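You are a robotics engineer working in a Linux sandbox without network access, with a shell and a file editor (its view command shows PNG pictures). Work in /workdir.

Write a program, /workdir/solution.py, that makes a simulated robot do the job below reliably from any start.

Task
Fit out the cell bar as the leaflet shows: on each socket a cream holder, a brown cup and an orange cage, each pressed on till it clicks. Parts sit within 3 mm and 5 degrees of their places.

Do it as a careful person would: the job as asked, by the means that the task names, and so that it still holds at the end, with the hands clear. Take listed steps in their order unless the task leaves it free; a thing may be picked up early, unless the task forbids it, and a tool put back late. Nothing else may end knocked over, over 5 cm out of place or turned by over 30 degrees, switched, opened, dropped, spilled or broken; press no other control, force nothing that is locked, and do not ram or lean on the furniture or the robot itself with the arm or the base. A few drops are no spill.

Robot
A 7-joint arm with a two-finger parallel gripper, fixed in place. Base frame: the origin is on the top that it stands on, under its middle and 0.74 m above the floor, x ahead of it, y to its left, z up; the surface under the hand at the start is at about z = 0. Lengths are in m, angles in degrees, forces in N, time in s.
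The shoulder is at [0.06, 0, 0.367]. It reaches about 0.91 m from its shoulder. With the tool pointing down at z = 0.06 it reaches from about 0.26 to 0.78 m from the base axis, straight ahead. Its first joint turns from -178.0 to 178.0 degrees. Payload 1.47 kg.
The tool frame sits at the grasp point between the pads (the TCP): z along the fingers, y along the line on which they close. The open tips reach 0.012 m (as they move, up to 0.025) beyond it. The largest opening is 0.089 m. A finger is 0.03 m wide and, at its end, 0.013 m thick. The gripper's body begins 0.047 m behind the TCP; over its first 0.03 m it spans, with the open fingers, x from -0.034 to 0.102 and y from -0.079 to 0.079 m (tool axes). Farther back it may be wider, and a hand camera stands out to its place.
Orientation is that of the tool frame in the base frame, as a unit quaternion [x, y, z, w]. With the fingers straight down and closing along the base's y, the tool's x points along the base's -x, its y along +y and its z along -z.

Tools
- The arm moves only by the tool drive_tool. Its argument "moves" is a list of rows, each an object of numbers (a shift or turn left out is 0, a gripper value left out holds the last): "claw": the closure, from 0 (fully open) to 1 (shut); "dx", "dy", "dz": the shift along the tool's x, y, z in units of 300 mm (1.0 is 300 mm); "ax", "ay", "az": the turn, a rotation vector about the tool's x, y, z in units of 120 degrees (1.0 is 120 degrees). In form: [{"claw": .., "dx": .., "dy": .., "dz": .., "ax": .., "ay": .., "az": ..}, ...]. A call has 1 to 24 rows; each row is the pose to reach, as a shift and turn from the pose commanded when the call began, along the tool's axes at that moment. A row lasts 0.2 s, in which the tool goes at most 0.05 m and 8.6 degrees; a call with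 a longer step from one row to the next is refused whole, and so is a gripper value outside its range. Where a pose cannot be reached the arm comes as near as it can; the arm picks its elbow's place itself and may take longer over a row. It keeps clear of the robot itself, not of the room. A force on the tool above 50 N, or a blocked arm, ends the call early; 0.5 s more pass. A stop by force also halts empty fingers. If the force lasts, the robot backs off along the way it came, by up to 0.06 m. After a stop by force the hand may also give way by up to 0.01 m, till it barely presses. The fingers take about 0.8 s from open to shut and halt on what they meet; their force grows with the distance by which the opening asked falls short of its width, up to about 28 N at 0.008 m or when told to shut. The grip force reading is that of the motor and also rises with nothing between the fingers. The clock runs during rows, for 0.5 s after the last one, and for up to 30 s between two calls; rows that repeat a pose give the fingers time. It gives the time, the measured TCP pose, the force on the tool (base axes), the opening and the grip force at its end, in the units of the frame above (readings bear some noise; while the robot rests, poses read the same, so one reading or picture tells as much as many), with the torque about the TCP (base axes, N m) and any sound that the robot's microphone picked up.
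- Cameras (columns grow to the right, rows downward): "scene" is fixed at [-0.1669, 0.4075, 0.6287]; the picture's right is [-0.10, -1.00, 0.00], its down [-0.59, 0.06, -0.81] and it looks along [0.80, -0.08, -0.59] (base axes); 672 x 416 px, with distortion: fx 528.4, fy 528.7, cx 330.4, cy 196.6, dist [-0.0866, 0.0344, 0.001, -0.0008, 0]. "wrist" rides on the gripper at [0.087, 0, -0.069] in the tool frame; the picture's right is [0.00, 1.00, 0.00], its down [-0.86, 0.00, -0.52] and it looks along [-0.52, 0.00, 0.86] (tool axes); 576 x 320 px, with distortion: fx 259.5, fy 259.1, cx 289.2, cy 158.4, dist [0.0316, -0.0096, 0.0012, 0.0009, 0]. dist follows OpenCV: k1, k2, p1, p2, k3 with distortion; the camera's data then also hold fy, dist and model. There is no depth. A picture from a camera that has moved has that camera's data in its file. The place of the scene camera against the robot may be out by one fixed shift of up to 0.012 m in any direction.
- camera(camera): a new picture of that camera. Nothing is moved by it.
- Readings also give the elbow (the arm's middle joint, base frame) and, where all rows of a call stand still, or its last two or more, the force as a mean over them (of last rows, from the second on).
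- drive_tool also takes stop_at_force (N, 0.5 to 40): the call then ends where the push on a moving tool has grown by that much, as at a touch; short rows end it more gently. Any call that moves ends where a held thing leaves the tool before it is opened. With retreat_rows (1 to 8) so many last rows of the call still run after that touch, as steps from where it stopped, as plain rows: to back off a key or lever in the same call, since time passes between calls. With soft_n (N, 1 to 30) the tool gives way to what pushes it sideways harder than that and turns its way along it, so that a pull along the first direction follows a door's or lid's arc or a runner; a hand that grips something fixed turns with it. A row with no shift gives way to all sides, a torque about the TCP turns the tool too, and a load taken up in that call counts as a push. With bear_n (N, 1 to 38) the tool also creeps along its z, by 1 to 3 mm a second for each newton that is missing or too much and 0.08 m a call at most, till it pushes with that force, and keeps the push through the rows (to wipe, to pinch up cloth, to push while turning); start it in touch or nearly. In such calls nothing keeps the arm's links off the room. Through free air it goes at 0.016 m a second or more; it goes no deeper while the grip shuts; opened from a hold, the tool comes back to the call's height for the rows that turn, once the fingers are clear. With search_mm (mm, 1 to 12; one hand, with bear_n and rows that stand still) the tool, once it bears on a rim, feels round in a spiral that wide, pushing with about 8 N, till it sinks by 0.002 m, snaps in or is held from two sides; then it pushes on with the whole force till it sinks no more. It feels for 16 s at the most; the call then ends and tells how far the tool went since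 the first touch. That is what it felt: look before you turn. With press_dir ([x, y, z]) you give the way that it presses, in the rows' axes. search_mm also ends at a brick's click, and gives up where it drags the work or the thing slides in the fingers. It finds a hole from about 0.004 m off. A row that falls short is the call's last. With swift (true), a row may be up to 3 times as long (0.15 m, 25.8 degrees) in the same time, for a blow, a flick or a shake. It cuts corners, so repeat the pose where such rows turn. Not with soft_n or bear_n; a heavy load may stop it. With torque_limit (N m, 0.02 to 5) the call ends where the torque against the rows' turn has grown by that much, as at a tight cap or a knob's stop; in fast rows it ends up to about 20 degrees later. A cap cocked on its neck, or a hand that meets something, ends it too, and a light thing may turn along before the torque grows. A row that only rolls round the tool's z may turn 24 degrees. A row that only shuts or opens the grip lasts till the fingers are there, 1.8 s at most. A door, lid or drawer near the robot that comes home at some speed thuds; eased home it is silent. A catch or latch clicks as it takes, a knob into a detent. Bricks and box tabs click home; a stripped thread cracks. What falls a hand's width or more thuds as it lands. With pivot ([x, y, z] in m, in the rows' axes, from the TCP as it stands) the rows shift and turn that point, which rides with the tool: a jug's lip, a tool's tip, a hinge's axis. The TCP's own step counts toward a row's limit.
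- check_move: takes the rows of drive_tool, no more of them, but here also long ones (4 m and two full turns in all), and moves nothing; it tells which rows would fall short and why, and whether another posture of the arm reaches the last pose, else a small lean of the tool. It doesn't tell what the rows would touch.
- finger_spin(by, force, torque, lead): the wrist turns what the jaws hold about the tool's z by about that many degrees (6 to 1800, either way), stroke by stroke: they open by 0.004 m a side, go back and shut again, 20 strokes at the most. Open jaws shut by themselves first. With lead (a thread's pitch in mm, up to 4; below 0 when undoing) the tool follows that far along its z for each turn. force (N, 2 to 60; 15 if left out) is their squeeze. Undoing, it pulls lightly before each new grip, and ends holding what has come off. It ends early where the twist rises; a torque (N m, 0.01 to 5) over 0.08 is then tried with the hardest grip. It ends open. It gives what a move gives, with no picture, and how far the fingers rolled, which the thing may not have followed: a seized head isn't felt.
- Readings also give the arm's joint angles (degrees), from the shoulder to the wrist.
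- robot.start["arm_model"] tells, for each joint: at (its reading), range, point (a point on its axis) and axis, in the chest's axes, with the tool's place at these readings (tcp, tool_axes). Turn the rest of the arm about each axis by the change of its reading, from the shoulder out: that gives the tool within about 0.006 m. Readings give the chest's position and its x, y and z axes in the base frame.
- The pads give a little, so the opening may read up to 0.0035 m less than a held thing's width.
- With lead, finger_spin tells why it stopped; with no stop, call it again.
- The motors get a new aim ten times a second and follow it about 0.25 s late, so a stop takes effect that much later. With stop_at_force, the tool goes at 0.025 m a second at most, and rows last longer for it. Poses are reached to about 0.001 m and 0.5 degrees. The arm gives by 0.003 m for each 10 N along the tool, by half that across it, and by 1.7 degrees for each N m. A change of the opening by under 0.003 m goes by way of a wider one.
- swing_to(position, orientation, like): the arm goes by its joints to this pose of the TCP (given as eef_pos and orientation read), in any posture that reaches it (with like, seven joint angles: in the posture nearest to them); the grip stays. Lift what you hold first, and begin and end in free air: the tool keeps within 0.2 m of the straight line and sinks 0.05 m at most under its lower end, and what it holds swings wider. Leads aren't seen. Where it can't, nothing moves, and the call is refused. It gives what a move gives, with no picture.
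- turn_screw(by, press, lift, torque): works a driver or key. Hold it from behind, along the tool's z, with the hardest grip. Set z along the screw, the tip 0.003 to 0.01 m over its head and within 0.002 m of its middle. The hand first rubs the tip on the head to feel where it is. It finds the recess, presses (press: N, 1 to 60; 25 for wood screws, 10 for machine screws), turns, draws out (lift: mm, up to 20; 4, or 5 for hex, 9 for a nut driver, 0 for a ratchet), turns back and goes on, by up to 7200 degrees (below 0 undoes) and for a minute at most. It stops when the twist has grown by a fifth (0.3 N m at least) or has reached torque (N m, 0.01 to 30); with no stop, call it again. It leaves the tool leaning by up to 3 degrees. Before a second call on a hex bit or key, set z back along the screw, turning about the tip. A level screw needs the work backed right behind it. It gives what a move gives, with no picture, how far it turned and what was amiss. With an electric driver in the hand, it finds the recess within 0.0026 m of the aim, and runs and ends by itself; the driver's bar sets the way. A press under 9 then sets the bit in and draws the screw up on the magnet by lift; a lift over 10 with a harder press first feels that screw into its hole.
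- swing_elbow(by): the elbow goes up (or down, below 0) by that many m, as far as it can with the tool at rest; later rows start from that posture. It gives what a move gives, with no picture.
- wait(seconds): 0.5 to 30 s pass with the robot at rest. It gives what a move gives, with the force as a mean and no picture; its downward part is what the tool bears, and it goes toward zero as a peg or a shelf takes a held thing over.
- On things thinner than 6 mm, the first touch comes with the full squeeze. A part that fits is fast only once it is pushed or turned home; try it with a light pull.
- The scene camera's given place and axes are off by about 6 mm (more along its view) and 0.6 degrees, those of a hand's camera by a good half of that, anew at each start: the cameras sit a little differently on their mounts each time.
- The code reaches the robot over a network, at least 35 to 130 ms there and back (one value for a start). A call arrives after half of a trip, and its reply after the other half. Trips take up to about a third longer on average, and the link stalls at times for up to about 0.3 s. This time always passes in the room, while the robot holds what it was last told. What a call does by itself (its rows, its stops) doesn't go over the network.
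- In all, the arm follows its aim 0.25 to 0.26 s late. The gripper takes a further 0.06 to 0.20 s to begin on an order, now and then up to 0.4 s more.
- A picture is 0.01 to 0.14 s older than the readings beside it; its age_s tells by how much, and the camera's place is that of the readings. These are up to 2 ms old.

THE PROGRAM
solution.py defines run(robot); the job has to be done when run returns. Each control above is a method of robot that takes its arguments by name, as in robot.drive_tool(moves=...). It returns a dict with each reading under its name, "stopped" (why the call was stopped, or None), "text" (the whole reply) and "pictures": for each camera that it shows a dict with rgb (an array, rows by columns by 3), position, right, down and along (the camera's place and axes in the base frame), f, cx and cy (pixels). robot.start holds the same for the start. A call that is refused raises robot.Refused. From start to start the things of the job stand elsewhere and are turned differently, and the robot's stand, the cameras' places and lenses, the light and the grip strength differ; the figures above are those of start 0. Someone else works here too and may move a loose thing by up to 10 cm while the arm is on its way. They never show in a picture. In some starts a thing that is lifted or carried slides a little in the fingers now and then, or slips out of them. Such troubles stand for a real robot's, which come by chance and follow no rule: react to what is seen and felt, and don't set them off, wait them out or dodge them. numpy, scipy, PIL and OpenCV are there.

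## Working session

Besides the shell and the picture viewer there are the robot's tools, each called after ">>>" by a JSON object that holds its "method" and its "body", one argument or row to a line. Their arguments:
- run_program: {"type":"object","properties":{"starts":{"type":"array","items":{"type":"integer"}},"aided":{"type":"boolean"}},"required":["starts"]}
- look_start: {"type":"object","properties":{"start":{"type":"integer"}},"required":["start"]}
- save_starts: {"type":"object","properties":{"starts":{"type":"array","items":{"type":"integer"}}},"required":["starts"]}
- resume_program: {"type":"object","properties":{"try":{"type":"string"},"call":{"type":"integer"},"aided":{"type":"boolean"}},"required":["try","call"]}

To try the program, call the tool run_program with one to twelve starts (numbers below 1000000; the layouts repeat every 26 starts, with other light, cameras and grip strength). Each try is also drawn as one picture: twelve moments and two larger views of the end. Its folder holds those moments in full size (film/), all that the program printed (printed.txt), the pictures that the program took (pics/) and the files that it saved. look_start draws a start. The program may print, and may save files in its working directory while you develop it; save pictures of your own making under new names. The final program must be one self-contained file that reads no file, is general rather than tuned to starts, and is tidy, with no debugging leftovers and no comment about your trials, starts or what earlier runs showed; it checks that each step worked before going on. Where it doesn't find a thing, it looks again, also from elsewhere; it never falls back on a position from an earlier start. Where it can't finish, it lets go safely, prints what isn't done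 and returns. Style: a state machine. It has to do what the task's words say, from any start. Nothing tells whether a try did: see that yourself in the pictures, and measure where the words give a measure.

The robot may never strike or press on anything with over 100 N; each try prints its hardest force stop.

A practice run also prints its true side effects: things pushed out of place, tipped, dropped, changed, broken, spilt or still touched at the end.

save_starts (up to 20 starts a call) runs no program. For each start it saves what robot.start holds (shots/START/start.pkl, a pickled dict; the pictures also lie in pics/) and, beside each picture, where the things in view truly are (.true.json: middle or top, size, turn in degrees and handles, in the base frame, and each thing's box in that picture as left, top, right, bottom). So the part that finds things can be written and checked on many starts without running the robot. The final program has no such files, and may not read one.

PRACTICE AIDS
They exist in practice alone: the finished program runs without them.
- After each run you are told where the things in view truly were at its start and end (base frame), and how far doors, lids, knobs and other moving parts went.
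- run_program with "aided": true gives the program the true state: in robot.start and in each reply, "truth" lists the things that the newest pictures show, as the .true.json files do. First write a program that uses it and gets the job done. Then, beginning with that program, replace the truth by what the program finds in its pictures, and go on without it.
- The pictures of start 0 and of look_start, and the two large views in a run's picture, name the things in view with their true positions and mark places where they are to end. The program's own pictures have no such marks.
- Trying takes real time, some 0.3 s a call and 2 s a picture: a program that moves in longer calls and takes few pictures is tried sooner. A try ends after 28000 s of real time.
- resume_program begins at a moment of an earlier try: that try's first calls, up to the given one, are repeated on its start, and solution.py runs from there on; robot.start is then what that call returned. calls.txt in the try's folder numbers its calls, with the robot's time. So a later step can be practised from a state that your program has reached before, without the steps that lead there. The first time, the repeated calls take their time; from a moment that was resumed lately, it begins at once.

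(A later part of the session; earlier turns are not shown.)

```bash
cd /workdir; ls; wc -l src/*.py src_v1/*.py exp/rec.py
```

```text
S0.npy
_sol.py
ba0.py
ba1.py
cal.pkl
cal0.npy
calls.py
exp
layouts.pkl
lib.py
mont.py
pics
runs
shots
show.py
show2.py
solution.py
src
src_v1
start0
summ.py
t1.py
t2.py
t3.py
t4.py
t5.py
t6.py
t7.py
t8.py
t9.py
v
vis0.py
    89 src/10_head.py
   178 src/20_view.py
    89 src/30_arm.py
   100 src/40_world.py
    88 src/45_edges.py
   145 src/46_find.py
   150 src/50_hand.py
   131 src/60_plan.py
   236 src/70_job.py
    83 src_v1/10_head.py
   161 src_v1/20_view.py
    89 src_v1/30_arm.py
   100 src_v1/40_world.py
    93 src_v1/45_edges.py
   115 src_v1/46_find.py
   154 src_v1/50_hand.py
   131 src_v1/60_plan.py
   236 src_v1/70_job.py
    28 exp/rec.py
  2396 total
```

```bash
cd /workdir; cat src/10_head.py src/20_view.py src/30_*.py src/40_world.py
```

```text
"""Fits out a queen cell bar: five holders, then five cups, then five cages.

Lengths are in metres and angles in degrees, in the robot's base frame.
"""
from dataclasses import dataclass, field
from enum import Enum, auto

import cv2
import numpy as np
from scipy.optimize import least_squares
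from scipy.spatial.transform import Rotation

UP = np.array([0.0, 0.0, 1.0])


class Trouble(Exception):
    """A step did not work out."""


@dataclass(frozen=True)
class Kind:
    """A sort of part: a body of revolution that stands on its foot."""
    name: str
    radius: float
    height: float
    rings: tuple      # (height, radius) of the circles that span its outline
    meets: float      # height of its foot where it first meets what it goes on
    seat: float       # height of its foot when it is home
    grip: float       # height of the fingertips over its foot
    bores: tuple      # the radii of the holes in its foot and in its top
    sway: float       # from this lean it still falls back onto its foot


HOLDER = Kind("holder", 0.0094, 0.016, ((0, 0.0094), (0.016, 0.0094)), 0.043, 0.036, 0.004, (0.0047, 0.0047), 32)
CUP = Kind("cup", 0.006, 0.015, ((0, 0.004), (0.0055, 0.006), (0.015, 0.006)), 0.052, 0.0465, 0.0075, (0, 0.0045), 20)
CAGE = Kind("cage", 0.0134, 0.068, ((0, 0.013), (0.068, 0.0134)), 0.0615, 0.0305, 0.044, (0.011, 0), 6)
KINDS = (HOLDER, CUP, CAGE)

SOCKETS = 0.05 * np.arange(-2, 3)            # their places along the bar
SOCKET_RINGS = ((0.028, 0.0135), (0.0305, 0.0135), (0.036, 0.010), (0.043, 0.005))
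BOARD = (0.17, 0.035, 0.016)                 # half length, half width, top
STRIP = (0.144, 0.014, 0.028)
CLAMPS = (0.166, 0.014, 0.034)
LEAFLET = (0.21, 0.195, 0.265)               # half width, depth, top
LEAFLET_LEAN = np.radians(30)
PLATE = ((-0.14, -0.131, 0.07), (0.141, 0.215, 0.106))       # the plate that the robot stands on
POSTS = (((0, 0, 0), 0.112, 0.07), ((0.06, 0, 0.27), 0.052, 0.17), ((0.06, 0, 0.1), 0.065, 0.02),
         ((-0.10, 0.17, 0.5), 0.04, 0.4))    # middle, radius and half height of the round things by it
FULL_GAP = 0.089


def heading(angle):
    """The level unit vector at this angle from the base's x."""
    a = np.radians(angle)
    return np.stack([np.cos(a), np.sin(a), np.zeros_like(a)], -1)


def bearing(vector):
    return np.degrees(np.arctan2(vector[..., 1], vector[..., 0]))


def wrap(angle):
    return (angle + 180) % 360 - 180


def at_height(point, z):
    return np.array([point[0], point[1], z], float)


def apart(a, b):
    """The level distance between two points."""
    return float(np.hypot(a[0] - b[0], a[1] - b[1]))


@dataclass
class Frame:
    """A place and a turn on the table."""
    origin: np.ndarray
    angle: float

    @property
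    def axes(self):
        return np.array([heading(self.angle), heading(self.angle + 90), UP])

    def to_base(self, points):
        return np.asarray(points, float) @ self.axes + self.origin

    def to_local(self, points):
        return (np.asarray(points, float) - self.origin) @ self.axes.T


# ---------------------------------------------------------------- pictures

def ramp(values, zero, one):
    return np.clip((values - zero) / (one - zero), 0, 1)


class View:
    """A picture with its camera. Colours are log ratios against the green table."""

    def __init__(self, picture, mount=None):
        self.rgb = np.asarray(picture["rgb"], np.float32)
        self.focal = np.array([picture["f"], picture.get("fy", picture["f"])], float)
        self.centre = np.array([picture["cx"], picture["cy"]], float)
        self.lens = np.array(picture.get("dist", np.zeros(5)), float)
        self.given_eye = np.array(picture["position"], float)
        u, _, vt = np.linalg.svd([picture["right"], picture["down"], picture["along"]])
        self.given_axes = u @ vt
        self.remount(np.zeros(6) if mount is None else mount)

        logs = np.log(cv2.GaussianBlur(self.rgb, (0, 0), 0.6) + 4)
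        red, blue = logs[..., 0] - logs[..., 1], logs[..., 2] - logs[..., 1]
        green = (red + blue < -0.2) & (red < 0) & (blue < 0) & (self.rgb[..., 1] > 30)
        if green.sum() < 500:
            green[:] = True
        self.red = red - np.median(red[green])
        self.blue = blue - np.median(blue[green])
        self.light = logs[..., 1] - np.median(logs[..., 1][green])
        self.table = (self.red < 0.12) & (self.red + self.blue < 0.16) & (self.blue > -0.2)
        self.near_table = cv2.blur(self.table.astype(np.float32), (91, 91)) > 0.2
        self.covered = np.zeros(self.rgb.shape[:2], np.uint8)
        self.bar = None
        self.plain = self.table
        self.tints = {HOLDER: ramp(self.red, 0.08, 0.16) * ramp(self.red, 0.42, 0.34) * ramp(self.light, -1.3, -0.9),
                      CUP: ramp(self.red, 0.15, 0.4),
                      CAGE: ramp(self.red, 0.25, 0.5) * ramp(self.blue, -0.1, -0.3)}

    def shape(self, points, margin):
        """The pixels that a convex thing fills."""
        mask = np.zeros_like(self.covered)
        points = points.reshape(-1, 3)
        points = points[(points - self.eye) @ self.axes[2] > 0.01]
        if len(points):
            hull = cv2.convexHull(self.project(points).round().astype(np.int32))
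            cv2.polylines(cv2.fillConvexPoly(mask, hull, 1), [hull], True, 1, 2 * margin)
        return mask

    def cover(self, points, margin):
        """Marks the picture as hidden behind a convex thing."""
        self.covered |= self.shape(points, margin)

    def allow_for(self, bar):
        """Takes the bar as a second ground: before it, colours have to be clearer to count."""
        self.bar = bar
        ground = np.any([self.shape(bar.to_base(box_skin((-x, -y, 0), (x, y, top), 0.03)), 2) for x, y, top in (BOARD, CLAMPS)], axis=0)
        ruddy = ramp(self.red - 0.5 * self.blue, 0.6, 0.72)
        cream = ramp(self.red, 0.33, 0.29) * ramp(self.blue, 0.13, 0.08) * ramp(self.blue, -0.3, -0.2)
        for kind, clear in ((HOLDER, cream), (CUP, ruddy), (CAGE, ruddy)):
            self.tints[kind] = self.tints[kind] * np.where(ground, clear, 1).astype(np.float32)
        self.plain = self.table | ground

    def behind_bar(self, points):
        hidden = np.zeros(points.shape[:-1], bool)
        if self.bar:
            local, eye = self.bar.to_local(points), self.bar.to_local(self.eye)
            for x, y, top in (BOARD, CLAMPS[:2] + STRIP[2:]):
                share = (top - local[..., 2:]) / np.maximum(eye[2] - local[..., 2:], 1e-3)
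                hidden |= (share[..., 0] > 0.01) & np.all(np.abs(local + share * (eye - local))[..., :2] < (x, y), axis=-1)
        return hidden

    def remount(self, mount):
        """Corrects the camera's pose by a shift and a turn along its own axes."""
        self.eye = self.given_eye + mount[:3] @ self.given_axes
        self.axes = Rotation.from_rotvec(mount[3:]).as_matrix() @ self.given_axes

    def project(self, points):
        local = (np.asarray(points) - self.eye) @ self.axes.T
        depth = np.maximum(local[..., 2], 1e-4)
        x, y = np.clip(local[..., 0] / depth, -1.7, 1.7), np.clip(local[..., 1] / depth, -1.7, 1.7)
        k1, k2, p1, p2, k3 = self.lens
        r2 = x * x + y * y
        gain = 1 + r2 * (k1 + r2 * (k2 + r2 * k3))
        bent = np.stack([x * gain + 2 * p1 * x * y + p2 * (r2 + 2 * x * x),
                         y * gain + 2 * p2 * x * y + p1 * (r2 + 2 * y * y)], -1)
        return bent * self.focal + self.centre

    def onto_plane(self, pixels, z):
        """The points at height z that these pixels show."""
        matrix = np.array([[self.focal[0], 0, self.centre[0]], [0, self.focal[1], self.centre[1]], [0, 0, 1]])
        flat = cv2.undistortPoints(np.asarray(pixels, float).reshape(-1, 1, 2), matrix, self.lens)[:, 0]
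        rays = np.c_[flat, np.ones(len(flat))] @ self.axes
        return self.eye + rays * ((z - self.eye[2]) / np.minimum(rays[:, 2], -1e-3))[:, None]

    def pick(self, image, pixels, order=cv2.INTER_LINEAR):
        """The image's values at these pixels; nan where they are hidden or outside."""
        grid = pixels.astype(np.float32).reshape(-1, pixels.shape[-2], 2)
        values = cv2.remap(np.asarray(image, np.float32), grid, None, order, borderMode=cv2.BORDER_REPLICATE)
        hidden = cv2.remap(self.covered, grid, None, cv2.INTER_NEAREST, borderValue=1)
        return np.where(hidden, np.nan, values).reshape(pixels.shape[:-1])

    def sample(self, image, points):
        return np.where(self.behind_bar(points), np.nan, self.pick(image, self.project(points)))

    def wood(self):
        return (self.red > 0.27) & (self.blue > -0.42)

    def paper(self):
        return ((self.red > 0.12) & (self.red < 0.36) & (np.abs(self.blue) < 0.13)) * ramp(self.light, -0.7, 0.1)


def plane_grid(frame, half_x, half_y, step, z):
    x = step * np.arange(-round(half_x / step), round(half_x / step) + 1)
    y = step * np.arange(-round(half_y / step), round(half_y / step) + 1)
    return frame.to_base(np.stack(np.broadcast_arrays(x[None, :], y[:, None], z), -1))


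def best_fit(grid, patches, angles):
    """Lays a pattern on maps of a grid; gives the best (score, Frame).

    Each patch is (map, weight, rectangles), a rectangle being (x0, x1, y0, y1).
    """
    step = np.linalg.norm(grid[0, 1] - grid[0, 0])
    grid_angle = bearing(grid[0, 1] - grid[0, 0])
    reach = max(np.hypot(max(-r[0], r[1]), max(-r[2], r[3])) for _, _, rs in patches for r in rs)
    span = plane_grid(Frame(np.zeros(3), 0.0), reach, reach, step, 0.0)
    best = (-np.inf, None)
    for angle in angles:
        x, y, _ = np.moveaxis(Frame(np.zeros(3), angle - grid_angle).to_local(span), -1, 0)
        score = 0
        for values, weight, rectangles in patches:
            kernel = np.any([(x >= a) & (x <= b) & (y >= c) & (y <= d) for a, b, c, d in rectangles], axis=0)
            score = score + weight * cv2.filter2D(np.nan_to_num(values).astype(np.float32), -1,
                                                  kernel / kernel.sum(), borderType=cv2.BORDER_CONSTANT)
        peak = np.unravel_index(np.argmax(score), score.shape)
        if score[peak] > best[0]:
            best = (float(score[peak]), Frame(at_height(grid[peak], 0), float(angle)))
    return best


def spot_bar(view):
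    """The bar's rough place: a long brown board with table all round it."""
    grid = plane_grid(Frame(np.array([0.2, 0.0, 0.0]), 0.0), 0.7, 0.85, 0.005, BOARD[2])
    wood, table = view.sample(view.wood(), grid), view.sample(view.table, grid)
    length, width, _ = BOARD
    body = [(-length, length, -width, width)]
    around = [(-length, length, width + 0.02, width + 0.04), (-length, length, -width - 0.04, -width - 0.02)]
    ends = [(length + 0.005, length + 0.035, -width, width), (-length - 0.035, -length - 0.005, -width, width)]
    score, frame = best_fit(grid, [(wood, 0.55, body), (table, 0.3, around), (table, 0.15, ends)],
                            np.arange(0, 180, 3))
    return frame if score > 0.72 else None


def spot_leaflet(views, around, reach, angles):
    """The leaflet's foot: a straight edge with table before it and paper behind (+y)."""
    grid = plane_grid(around, reach, reach, 0.005, 0.0)
    table = np.max([np.nan_to_num(v.sample(v.table, grid)) for v in views], axis=0)
    paper = np.max([np.nan_to_num(v.sample(v.paper(), grid)) for v in views], axis=0) * (1 - table)
    half = LEAFLET[0]
    sides = [(half, half + 0.04, 0, 0.025), (-half - 0.04, -half, 0, 0.025)]
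    patches = [(paper, 0.55, [(-half, half, 0, 0.04)]), (table, 0.35, [(-half, half, -0.03, 0)]), (table, 0.1, sides)]
    _, frame = best_fit(grid, patches, angles)
    score, frame = best_fit(grid, patches, frame.angle + np.arange(-3, 4))
    return frame if score > 0.5 else None


def find_sockets(view, rough):
    """The bar's place to a few millimetres: five dark discs on a pale strip."""
    grid = plane_grid(rough, 0.23, 0.09, 0.002, STRIP[2])
    light = np.clip(view.sample(view.light, grid), -0.6, 0.4)
    table = view.sample(view.table, grid)
    discs = [(x - 0.01, x + 0.01, -0.01, 0.01) for x in SOCKETS]
    between = [(x + 0.017, x + 0.033, -0.012, 0.012) for x in np.r_[SOCKETS[0] - 0.05, SOCKETS]]
    flanks = [(-0.14, 0.14, 0.018, 0.028), (-0.14, 0.14, -0.028, -0.018)]
    board = [(-BOARD[0], BOARD[0], -0.025, 0.025)]
    patches = [(light, 1, between), (light, -0.6, discs), (light, -0.4, flanks), (table, -1, board)]
    score, frame = best_fit(grid, patches, rough.angle + np.arange(-6, 6.1, 0.75))
    return frame if score > 0.3 else None


# ---------------------------------------------------------------- the arm's shape and reach

def tool_axes(yaw, tilt):
    """Fingers down, the camera towards `yaw`, leaning by `tilt` (above 0 the camera is on top)."""
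    yaw, tilt = np.broadcast_arrays(np.asarray(yaw, float), np.radians(tilt))
    out, sin, cos = heading(yaw), np.sin(tilt)[..., None], np.cos(tilt)[..., None]
    return np.stack([out * cos + UP * sin, heading(yaw - 90), out * sin - UP * cos], -1)


def tip_reach(gap):
    """How far the fingertips stand beyond the TCP at this opening."""
    return np.sqrt(0.055 ** 2 - (gap / 2 - 0.009) ** 2) - 0.0305


def box_skin(low, high, step):
    ticks = [np.linspace(a, b, max(2, int(np.ceil((b - a) / step)) + 1)) for a, b in zip(low, high)]
    points = np.stack(np.meshgrid(*ticks, indexing="ij"), -1).reshape(-1, 3)
    return points[np.any(np.isclose(points, low) | np.isclose(points, high), axis=1)]


def finger_points(gap):
    """Points on the two fingers, in the tool's frame."""
    points = []
    for back in (0, 0.008, 0.018, 0.028, 0.038, 0.048, 0.06):
        thick, wide = min(0.013 + 0.52 * max(back - 0.018, 0), 0.035), 0.0155 if back < 0.04 else 0.02
        points += [(x, side * (gap / 2 + y), tip_reach(gap) - back) for side in (-1, 1)
                   for x in np.linspace(-wide, wide, 5) for y in np.linspace(0, thick, 3)]
    return np.array(points)


PALM = np.vstack([box_skin((-0.036, -0.055, -0.22), (0.036, 0.055, -0.047), 0.022),    # housing
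                  box_skin((-0.012, -0.085, -0.10), (0.012, 0.085, -0.047), 0.018),    # knuckles
                  box_skin((-0.062, -0.02, -0.14), (-0.036, 0.02, -0.09), 0.02),       # box at the back
                  box_skin((0.068, -0.017, -0.105), (0.108, 0.017, -0.058), 0.014)])   # camera


class Linkage:
    """The arm's joints, worked on many postures at once."""

    def __init__(self, start):
        model, chest = start["arm_model"], np.array(start["chest position"])
        self.given = np.radians(model["at"])
        self.limits = np.radians(np.array(model["range"]) + [3, -3])
        self.points = np.array(model["point"]) + chest
        self.axes = np.array(model["axis"]) / np.linalg.norm(model["axis"], axis=1, keepdims=True)
        self.tcp = np.array(model["tcp"]) + chest
        self.tool = np.array(model["tool_axes"]).T
        self.shoulder = self.points[1]

    def forward(self, joints):
        """TCP, tool axes, joint points and joint axes for postures in radians."""
        turn, shift = np.tile(np.eye(3), (len(joints), 1, 1)), np.zeros((len(joints), 3))
        points, axes = [], []
        for point, axis, angle in zip(self.points, self.axes, (joints - self.given).T):
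            points.append(turn @ point + shift)
            axes.append(turn @ axis)
            turn = turn @ Rotation.from_rotvec(angle[:, None] * axis).as_matrix()
            shift = points[-1] - turn @ point
        return turn @ self.tcp + shift, turn @ self.tool, np.stack(points, 1), np.stack(axes, 1)

    def solve(self, positions, axes, seeds=None):
        """Elbow-up postures for tool poses, and which poses are in reach."""
        if seeds is None:
            around = bearing(positions - 0.25 * axes[:, :, 2] - self.shoulder)
            seeds = np.tile([0.0, 25, 0, 115, 0, 40, 0], (len(positions), 1))
            seeds[:, 0], seeds[:, 6] = around, wrap(around - bearing(axes[:, :, 1]) - 90)
            seeds = np.radians(seeds)
        joints = np.clip(seeds, *self.limits.T)
        straight = np.array([0, 0, 4e-5, 0, 2e-6, 0, 0])
        for _ in range(30):
            tcp, tool, points, hinges = self.forward(joints)
            miss = np.c_[positions - tcp, 0.2 * Rotation.from_matrix(axes @ tool.transpose(0, 2, 1)).as_rotvec()]
            slopes = np.concatenate([np.cross(hinges, tcp[:, None] - points), 0.2 * hinges], axis=2)
            normal = slopes @ slopes.transpose(0, 2, 1) + np.diag(straight + 1e-4)
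            step = np.linalg.solve(normal, slopes @ miss[..., None] - (straight * joints)[..., None])[..., 0]
            step /= np.maximum(1, np.abs(step).max(axis=1, keepdims=True) / 0.35)
            joints = np.clip(joints + step, *self.limits.T)
            if np.abs(step).max() < 1e-3:
                break
        span = np.linalg.norm(points[:, 5] - self.shoulder, axis=1)
        return joints, (np.linalg.norm(miss, axis=1) < 0.001) & (span < 0.642) & (span > 0.145)

    def forearm(self, joints):
        """Centres of the balls that cover the wrist and the forearm."""
        _, _, points, _ = self.forward(joints)
        share = np.linspace(0, 1, 6)[None, :, None]
        return np.concatenate([points[:, 6:7], points[:, 5:6] * (1 - share) + points[:, 3:4] * share], axis=1)


# ---------------------------------------------------------------- what stands on the table

@dataclass(eq=False)
class Part:
    """A loose part: the middle of its axis, and the way from its foot to its top."""
    kind: Kind
    centre: np.ndarray
    axis: np.ndarray = field(default_factory=UP.copy)
    studied: bool = False         # whether it is known which way up it is

    @property
    def upright(self):
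        return self.axis[2] > 0.9

    @property
    def lying(self):
        return abs(self.axis[2]) < 0.5

    def outline(self, count=16):
        """Points round its rings, one row a ring."""
        across = np.cross(self.axis, [0.6, 0.8, 0] if abs(self.axis[2]) > 0.7 else UP)
        across /= np.linalg.norm(across)
        ring = heading(np.arange(count) * 360 / count)[:, :2] @ [across, np.cross(self.axis, across)]
        return np.array([self.centre + (h - self.kind.height / 2) * self.axis + r * ring for h, r in self.kind.rings])

    def turned(self, axes):
        """The same part in a frame turned by `axes`."""
        return Part(self.kind, axes @ self.centre, axes @ self.axis)


def rod_distance(points, centre, axis, radius, half_length):
    offset = points - centre
    along = offset @ axis
    across = np.sqrt(np.maximum(np.einsum("...i,...i", offset, offset) - along ** 2, 0))
    return np.maximum(across - radius, np.abs(along) - half_length)


def box_distance(points, low, high):
    outside = np.maximum(np.asarray(low) - points, points - np.asarray(high))
    return np.maximum(np.maximum(outside[..., 0], outside[..., 1]), outside[..., 2])


class World:
    """The bar, the leaflet and the parts as last seen."""

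    def __init__(self):
        self.bar = None
        self.leaflet = None
        self.leaflet_doubt = 0.03
        self.parts = []
        self.clearings = np.zeros((0, 3))     # places where a part can be put down
        self.fitted = [0] * len(SOCKETS)      # how many parts each socket carries

    def socket(self, index):
        return self.bar.to_base([SOCKETS[index], 0, 0])

    def fixed_distance(self, points):
        """From the robot's stand, its posts and the leaflet."""
        gaps = [box_distance(points, *PLATE)] + [rod_distance(points, middle, UP, *size) for middle, *size in POSTS]
        if self.leaflet:
            x, y, z = np.moveaxis(self.leaflet.to_local(points), -1, 0)
            face = z * np.sin(LEAFLET_LEAN) - y * np.cos(LEAFLET_LEAN)
            gaps.append(np.max([face, np.abs(x) - LEAFLET[0] - 0.035, y - LEAFLET[1], z - LEAFLET[2]], axis=0)
                        - self.leaflet_doubt)
        return np.min(gaps, axis=0)

    def bar_distance(self, points):
        """From the board, the strip and its clamps."""
        local = self.bar.to_local(points)
        boxes = [box_distance(local, (-x, -y, -1), (x, y, top)) for x, y, top in (BOARD, STRIP)]
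        return np.min(boxes + [box_distance(np.abs(local), (STRIP[0] - 0.012, -1, -1), CLAMPS)], axis=0)

    def stack(self, index):
        """The radius and the top of what stands on a socket."""
        kind = KINDS[self.fitted[index] - 1]
        if not self.fitted[index]:
            return 0.011, SOCKET_RINGS[-1][0]
        return max(kind.radius, 0.011), kind.seat + kind.height

    def floor(self, points):
        """The height of what lies under these points."""
        local = np.abs(self.bar.to_local(points))
        return np.max([top * np.all(local[..., :2] < (x, y), axis=-1) for x, y, top in (BOARD, CLAMPS[:2] + STRIP[2:])], axis=0)

    def distance(self, points, skip=None):
        """From everything but the table; `skip` is a part or a socket's index to leave out."""
        gaps = self.fixed_distance(points)
        low = points[..., 2] < 0.14
        points, near = points[low], gaps[low]
        rods = [(p.centre, p.axis, p.kind.radius, p.kind.height / 2) for p in self.parts if p is not skip]
        if self.bar:
            near = np.minimum(near, self.bar_distance(points))
            rods += [(self.socket(k), UP, *self.stack(k)) for k in range(len(SOCKETS)) if k != skip]
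        for centre, axis, radius, half_length in rods if len(points) else ():
            if np.all(centre[:2] > points[:, :2].min(0) - 0.06) and np.all(centre[:2] < points[:, :2].max(0) + 0.06):
                near = np.minimum(near, rod_distance(points, centre, axis, radius, half_length))
        gaps[low] = near
        return gaps
```

```bash
cd /workdir; cat src/45_edges.py src/46_find.py src/50_hand.py
```

```text
# ---------------------------------------------------------------- exact places from edges

@dataclass
class Edges:
    """Points on a thing, and the edge found for each in a picture."""
    view: View
    points: np.ndarray
    pixels: np.ndarray
    normals: np.ndarray

    def misses(self, points):
        return np.sum((self.view.project(points) - self.pixels) * self.normals, axis=1)


def rim(view, points, count=48):
    """Evenly spread points on the outline of a convex thing, with their outward normals in the picture."""
    points = points.reshape(-1, 3)
    pixels = view.project(points)
    order = cv2.convexHull(pixels.astype(np.float32), returnPoints=False)[:, 0]
    order = np.r_[order, order[0]]
    way = np.r_[0, np.cumsum(np.linalg.norm(np.diff(pixels[order], axis=0), axis=1))]
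    marks = np.linspace(0, way[-1], count, endpoint=False)
    spread = np.stack([np.interp(marks, way, column) for column in points[order].T], -1)
    pixels = view.project(spread)
    tangents = np.roll(pixels, -1, 0) - np.roll(pixels, 1, 0)
    normals = tangents[:, ::-1] * [1, -1] / (np.linalg.norm(tangents, axis=1, keepdims=True) + 1e-9)
    return spread, normals * np.sign(np.sum(normals * (pixels - pixels.mean(0))))


def trace(view, image, points, normals, reach, least_fall):
    """Looks along each normal, `reach` pixels either way, for where the image falls most steeply."""
    offsets = np.arange(-reach - 0.5, reach + 0.51, 0.25)
    start = view.project(points)
    fall = -np.gradient(view.pick(image, start[:, None] + offsets[:, None] * normals[:, None], cv2.INTER_CUBIC), axis=1) * 4
    fall = cv2.GaussianBlur(fall, (5, 1), 1.2)
    seen = ~np.isnan(fall).any(axis=1) & ~view.behind_bar(points)
    peak = np.argmax(np.nan_to_num(fall), axis=1)
    rows, peak_in = np.arange(len(peak)), np.clip(peak, 1, len(offsets) - 2)
    before, top, after = (fall[rows, peak_in + k] for k in (-1, 0, 1))
    good = seen & (peak == peak_in) & (top > least_fall)
    exact = offsets[peak_in] + 0.125 * (before - after) / np.minimum(before - 2 * top + after, -1e-9)
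    return Edges(view, points[good], (start + exact[:, None] * normals)[good], normals[good])


def circle(centre, radius, count=48):
    return centre + radius * heading(np.arange(count) * 360 / count)


def socket_edges(view, bar, index, reach):
    """A bare socket's outline, where the pale strip lies behind it."""
    foot = bar.to_base([SOCKETS[index], 0, 0])
    points, normals = rim(view, np.array([circle(foot + z * UP, r) for z, r in SOCKET_RINGS]))
    behind = bar.to_local(view.onto_plane(view.project(points), STRIP[2]))
    keep = (np.abs(behind[:, 1]) < 0.0115) & (points[:, 2] < 0.032)
    return trace(view, -np.exp(view.light), points[keep], normals[keep], reach, 0.08) if keep.any() else None


def part_edges(view, part, reach):
    """The edges that show a part best: a standing holder's bright top, else its coloured outline."""
    if part.kind is HOLDER and abs(part.axis[2]) > 0.9:
        top = circle(part.centre + UP * HOLDER.height / 2, HOLDER.radius)
        return trace(view, np.exp(view.light), *rim(view, top), reach, 0.06)
    return trace(view, np.minimum(view.red, 0.3 if part.kind is HOLDER else 0.9), *rim(view, part.outline(32)), reach, 0.025)


def calibrate(views, bar, mount):
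    """Finds the wrist camera's true mounting together with the bar's exact place, from the bare sockets."""
    for reach in (4, 2.5, 1.5):
        sockets = [e for v in views for k in range(len(SOCKETS)) if (e := socket_edges(v, bar, k, reach))]
        if sum(len(e.points) for e in sockets) < 60:
            raise Trouble("the sockets' edges do not show")

        def misses(x, bar=bar, sockets=sockets):
            for view in views:
                view.remount(x[:6])
            moved = Frame(bar.origin + at_height(x[6:8], 0), bar.angle + np.degrees(x[8]))
            out = [e.misses(moved.to_base(bar.to_local(e.points))) - x[9] for e in sockets]
            return np.concatenate(out + [x[:6] / 0.01, x[9:]])

        x = least_squares(misses, np.r_[mount, np.zeros(4)], loss="cauchy", f_scale=0.15 * reach,
                          x_scale=[1e-3] * 3 + [3e-3] * 3 + [1e-3, 1e-3, 1e-2, 1], max_nfev=25).x
        miss = np.median(np.abs(misses(x)))
        mount, bar = x[:6], Frame(bar.origin + at_height(x[6:8], 0), bar.angle + np.degrees(x[8]))
    if miss > 0.6:
        raise Trouble("the pictures of the sockets do not agree")
    return mount, bar


# ---------------------------------------------------------------- finding the loose parts

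def unit(vectors):
    return vectors / (np.linalg.norm(vectors, axis=-1, keepdims=True) + 1e-12)


def contour(view, kind, centres, axes):
    """For parts placed so: points on their outlines as this view sees them, and the outward ways."""
    ray = unit(centres - view.eye)
    side = unit(np.cross(ray, axes) + 1e-9)
    lengthwise = np.cross(side, ray)
    turns = np.radians([0, 30, 60, 88, -30, -60, -88])
    outward = np.cos(turns)[:, None] * lengthwise[:, None] + np.sin(turns)[:, None] * side[:, None]
    radial = unit(outward - np.sum(outward * axes[:, None], -1, keepdims=True) * axes[:, None])
    half = axes[:, None] * kind.height / 2
    top, foot = half + kind.radius * radial, -half - kind.rings[0][1] * radial
    flank = np.array([-0.2, 0.4])[:, None] * half + kind.radius * side[:, None]
    points = np.concatenate([top, foot, flank, flank - 2 * kind.radius * side[:, None]], axis=1)
    ways = np.concatenate([outward, -outward] + [s * side[:, None] for s in (1, 1, -1, -1)], axis=1)
    return centres[:, None] + points, ways


def likeness(views, kind, centres, axes):
    """How well parts placed so match the pictures: 1 at best, nan where no picture shows them."""
    total, count = np.zeros(len(centres)), np.zeros(len(centres))
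    for view in views:
        points, ways = contour(view, kind, centres, axes)
        margin = (0.0012 + 1.2 * np.linalg.norm(centres - view.eye, axis=1) / view.focal[0])[:, None, None]
        core = 0.7 * centres[:, None] + 0.3 * points[:, ::2]
        inner = view.sample(view.tints[kind], np.concatenate([points - margin * ways, core], axis=1))
        outer = view.pick((1 - view.tints[kind]) * (1 + view.plain) / 2, view.project(points + margin * ways))
        seen = np.minimum(np.mean(~np.isnan(inner), axis=1), np.mean(~np.isnan(outer), axis=1)) > 0.65
        score = sum(np.nansum(a, axis=1) / np.maximum(np.sum(~np.isnan(a), axis=1), 1) for a in (inner, outer)) - 1
        total += np.where(seen, score, 0)
        count += seen
    return np.where(count > 0, total / (count + 0.05), np.nan)


def tinted_spots(views, kind, z):
    """Places at height z that have the kind's colour in most pictures that show them."""
    spots = [np.zeros((0, 3))]
    for view in views:
        core = cv2.erode((view.tints[kind] > 0.5).astype(np.uint8), np.ones((3, 3), np.uint8))
        rows, columns = np.nonzero(core & (view.covered == 0) & view.near_table)
        if len(rows):
            spots.append(view.onto_plane(np.c_[columns, rows], z))
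    step = 0.003 if kind is CAGE else 0.0015
    spots = np.unique(np.round(np.vstack(spots)[:, :2] / step), axis=0) * step
    spots = np.c_[spots, np.full(len(spots), z)][np.hypot(*spots.T) < 1.0]
    votes = [np.nan_to_num(view.sample(view.tints[kind], spots[None])[0] - 0.5) for view in views if 0 < len(spots) < 32000]
    return spots[np.sum(votes, axis=0) > 0] if votes else spots[:0]


def spot_parts(views, world, kind):
    """Rough places of the parts of a kind, standing or lying, on the table or on the bar."""
    centres, axes = [], []
    for floor in (0, BOARD[2], STRIP[2]):
        for height, ways in ((kind.height / 2, [UP]), (kind.radius, heading(np.arange(0, 180, 10 if kind is CAGE else 30)))):
            spots = tinted_spots(views, kind, floor + height)
            ground = spots * [1, 1, 0]
            spots = spots[(world.floor(spots) == floor) & (world.fixed_distance(spots) > 0) & (world.bar_distance(ground) < 0.4)]
            spots = spots[::len(spots) // 1500 + 1]
            centres += [spots] * len(ways)
            axes += [np.tile(way, (len(spots), 1)) for way in ways]
    scores = np.concatenate([likeness(views, kind, c, a) if len(c) else [] for c, a in zip(centres, axes)])
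    centres, axes = np.vstack(centres), np.vstack(axes)
    scores = np.nan_to_num(scores) + 0.03 * (axes[:, 2] > 0.9) - 0.03 * (world.floor(centres) > 0)
    parts = []
    while len(scores) and scores.max() > 0.55:
        best = np.argmax(scores)
        part = Part(kind, centres[best], axes[best])
        scores[rod_distance(centres, part.centre, part.axis, kind.radius, kind.height / 2) < 0.8 * kind.radius] = 0
        if np.nan_to_num(likeness(views, kind, part.centre[None], part.axis[None])[0]) > 0.5 and sharpen(views, part) < 1:
            parts.append(part)
            for view in views:
                view.cover(part.outline(), 1)
    return parts


def moved(part, x):
    """The part shifted by x[:2] millimetres and turned by x[2] radians about the vertical."""
    return Part(part.kind, part.centre + at_height(x, 0) / 1000, Rotation.from_rotvec(x[2] * UP).apply(part.axis), part.studied)


def sharpen(views, part):
    """Moves a part onto its edges; gives their median miss in pixels."""
    miss = np.inf
    for reach in (4, 2):
        edges = [e for view in views if len((e := part_edges(view, part, reach)).points) > 20]
        if not edges:
            return np.inf

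        def misses(x, edges=edges):
            turn = Rotation.from_rotvec(x[2] * part.lying * UP)
            out = [e.misses(turn.apply(e.points - part.centre) + moved(part, x).centre) - x[3] for e in edges]
            return np.concatenate(out + [x * [0.1, 0.1, 1, 1]])

        fit = least_squares(misses, np.zeros(4), loss="cauchy", f_scale=0.2 * reach, x_scale=[1, 1, 0.1, 1], max_nfev=15)
        better = moved(part, fit.x)
        part.centre, part.axis, miss = better.centre, better.axis, float(np.median(np.abs(fit.fun)))
    return miss


def vanished(views, part):
    """Whether a picture shows bare table where the part should be."""
    core = 0.5 * (part.outline(6).reshape(1, -1, 3) + part.centre)
    return any(np.mean(view.sample(view.table, core) > 0.5) > 0.6 for view in views)


def update_parts(views, world):
    """Brings the list of loose parts up to date; gives those that these pictures show."""
    for view in views:
        view.allow_for(world.bar)
        for index in range(len(SOCKETS)):
            radius, top = world.stack(index)
            view.cover(np.array([circle(world.socket(index) + z * UP, radius, 12) for z in (STRIP[2], top)]), 1)
    seen, unseen = [], []
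    for kind in (CAGE, HOLDER, CUP):
        kept = []
        for part in [p for p in world.parts if p.kind is kind and not vanished(views, p)]:
            closer = moved(part, np.zeros(3))
            if np.isnan(likeness(views, kind, part.centre[None], part.axis[None])[0]):
                unseen.append(part)
            elif sharpen(views, closer) < 1 and likeness(views, kind, closer.centre[None], closer.axis[None])[0] > 0.55:
                if min(np.linalg.norm(view.eye - part.centre) for view in views) < 0.27:
                    part.centre, part.axis = closer.centre, closer.axis
                seen.append(part)
            else:
                continue
            kept.append(part)
        for view in views:
            for part in kept:
                view.cover(part.outline(), 1)
        seen += spot_parts(views, world, kind)
    world.parts = seen + unseen
    return seen


def find_clearings(views, world):
    """Places with bare table all round them."""
    grid = plane_grid(world.bar, 0.35, 0.3, 0.01, 0.0)
    table = np.max([np.nan_to_num(view.sample(view.table, grid)) for view in views], axis=0) > 0.5
    return grid[cv2.erode(table.astype(np.uint8), np.ones((9, 9), np.uint8), borderValue=0) > 0]


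# ---------------------------------------------------------------- moving the hand

@dataclass
class Pose:
    position: np.ndarray
    axes: np.ndarray
    joints: np.ndarray = None


class Hand:
    """Drives the robot and keeps track of the measured and the commanded pose."""

    def __init__(self, robot, world):
        self.robot, self.world = robot, world
        self.linkage = Linkage(robot.start)
        self.read(robot.start)
        self.aim = self.pose
        self.mount = np.zeros(6)
        self.load = None                      # the held part, in the tool's frame
        wrist = robot.start["pictures"]["wrist"]
        self.eye = (np.array(wrist["position"]) - self.pose.position) @ self.pose.axes
        self.gaze = np.array(wrist["along"]) @ self.pose.axes

    def read(self, reply):
        self.pose = Pose(np.array(reply["eef_pos"], float), Rotation.from_quat(reply["orientation"]).as_matrix(),
                         np.radians(reply["joint angles"]))
        self.gap = reply["finger_gap"]
        self.reply = reply
        return reply

    def picture(self):
        """A wrist picture, with the fingers' places in it."""
        picture = self.robot.camera(camera="wrist")["pictures"]["wrist"]
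        return dict(picture, fingers=self.fingers())

    def fingers(self):
        points = finger_points(self.gap)
        return [self.pose.position + points[side] @ self.pose.axes.T for side in (points[:, 1] > 0, points[:, 1] <= 0)]

    def view(self, picture):
        view = View(picture, self.mount)
        for finger in picture["fingers"]:
            view.cover(finger, 2 if self.mount.any() else 12)
        return view

    def look(self):
        return self.view(self.picture())

    def drive(self, rows, **options):
        try:
            return self.read(self.robot.drive_tool(moves=rows, **options))
        except self.robot.Refused as refusal:
            raise Trouble(f"a move was refused: {refusal}") from None

    def set_gap(self, gap):
        return self.drive([{"claw": float(np.clip(1 - gap / FULL_GAP, 0, 1))}])

    def line(self, position, step=0.04, **options):
        """A straight move that keeps the hand's turn; False if it was stopped on the way."""
        shift = (position - self.aim.position) @ self.aim.axes
        count = int(np.clip(np.ceil(np.linalg.norm(shift) / step), 1, 23))
        rows = [dict(zip(("dx", "dy", "dz"), (shift * min(k / count, 1) / 0.3).tolist())) for k in range(1, count + 2)]
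        stopped = self.drive(rows, **options)["stopped"]
        self.aim = Pose(self.pose.position if stopped else np.array(position), self.aim.axes)
        return not stopped

    def settle(self, position):
        """Takes up the play in the joints, so that the measured position is this one."""
        for _ in range(2):
            miss = position - self.pose.position
            if np.linalg.norm(miss) < 0.0006:
                return
            self.line(self.aim.position + miss)

    def held(self):
        """The load in the base frame."""
        return Part(self.load.kind, self.pose.position + self.pose.axes @ self.load.centre, self.pose.axes @ self.load.axis)

    def straighten(self):
        """Stands the upper arm upright, where the first and the third joint can trade their turns freely."""
        first, last = self.pose.joints[[0, 6]]
        around = np.radians(bearing(self.pose.position - self.linkage.shoulder))
        joints = np.array([first, 0, around - first, np.radians(112), 0, np.radians(68), last])
        position, axes, _, _ = self.linkage.forward(joints[None])
        self.travel(Pose(position[0], axes[0], joints))

    def swing(self, pose):
        try:
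            self.read(self.robot.swing_to(position=pose.position.tolist(),
                                          orientation=Rotation.from_matrix(pose.axes).as_quat().tolist(),
                                          like=np.degrees(pose.joints).tolist()))
        except self.robot.Refused as refusal:
            raise Trouble(f"a swing was refused: {refusal}") from None
        if self.reply["stopped"]:
            self.aim = self.pose
            raise Trouble(f"a swing was stopped: {self.reply['stopped']}")
        self.aim = pose

    def room(self, positions, axes, gap, load=None, skip=None, joints=None):
        """The least distance of the hand, its load and the forearm from things, for each pose."""
        fingers = finger_points(gap)
        body = np.vstack([PALM, fingers] + ([] if load is None else list(load.outline(8))))
        points = positions[:, None] + body @ axes.transpose(0, 2, 1)
        room = np.minimum(self.world.distance(points, skip).min(axis=1), points[:, :len(PALM), 2].min(axis=1))
        if joints is not None:
            balls = self.linkage.forearm(joints)
            room = np.minimum(room, np.minimum(self.world.distance(balls), balls[..., 2]).min(axis=1) - 0.05)
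        return room

    def swing_room(self, start, end):
        """The least room on a swing between two postures; near its ends less is asked."""
        share = np.linspace(0, 1, 4 + int(np.degrees(np.abs(end - start) * [1, 1, 1, 1, 0.5, 0.5, 0.3]).max() / 2))
        joints = start + share[:, None] * (end - start)
        positions, axes, _, _ = self.linkage.forward(joints)
        room = self.room(positions, axes, self.gap, self.load, joints=joints)
        lowest = positions[:, 2].min() - min(positions[0, 2], positions[-1, 2])
        return -1.0 if lowest < -0.04 else float(np.min(room[1:-1] - np.minimum(0.012, min(room[0], room[-1]) - 0.003)))

    def travel(self, goal):
        """Swings to a pose, by way of a higher one if the direct way is not clear."""
        here = self.pose
        if self.swing_room(here.joints, goal.joints) < 0:
            self.swing(self.way_round(here, goal))
        self.swing(goal)

    def way_round(self, here, goal):
        yaws = bearing(self.linkage.forward(np.linspace(here.joints, goal.joints, 3))[1][:, :, 1]) + 90
        places = [here.position, (here.position + goal.position) / 2, goal.position, self.world.bar.origin]
        options = [(at_height(place, z), yaw) for z in (0.15, 0.2, 0.26, 0.33) for place in places for yaw in yaws]
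        positions, axes = np.array([o[0] for o in options]), tool_axes([o[1] for o in options], 0)
        joints, reached = self.linkage.solve(positions, axes)
        for k in np.flatnonzero(reached & (self.room(positions, axes, self.gap, self.load, joints=joints) > 0.015)):
            if self.swing_room(here.joints, joints[k]) >= 0 and self.swing_room(joints[k], goal.joints) >= 0:
                return Pose(positions[k], axes[k], joints[k])
        raise Trouble("no clear way for the arm")

    def vantage(self, target, distance, yaw, spread=40):
        """A free pose from which the camera looks at `target`, turned about as `yaw` asks."""
        turns, tilts = (a.ravel() for a in np.meshgrid(np.arange(-spread, spread + 1, 10), (20, 10, 30, 0, 40, -10)))
        axes = tool_axes(yaw + turns, tilts)
        positions = target - axes @ (self.eye + distance * self.gaze)
        joints, reached = self.linkage.solve(positions, axes)
        free = reached & (self.room(positions, axes, self.gap, self.load, joints=joints) > 0.02)
        if not free.any():
            return None
        cost = np.abs(turns) + 1.5 * np.abs(tilts - 20) + 0.3 * np.degrees(np.abs(joints[:, 2]) + 0.3 * np.abs(joints[:, 4]))
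        best = np.argmin(np.where(free, cost, np.inf))
        return Pose(positions[best], axes[best], joints[best])
```

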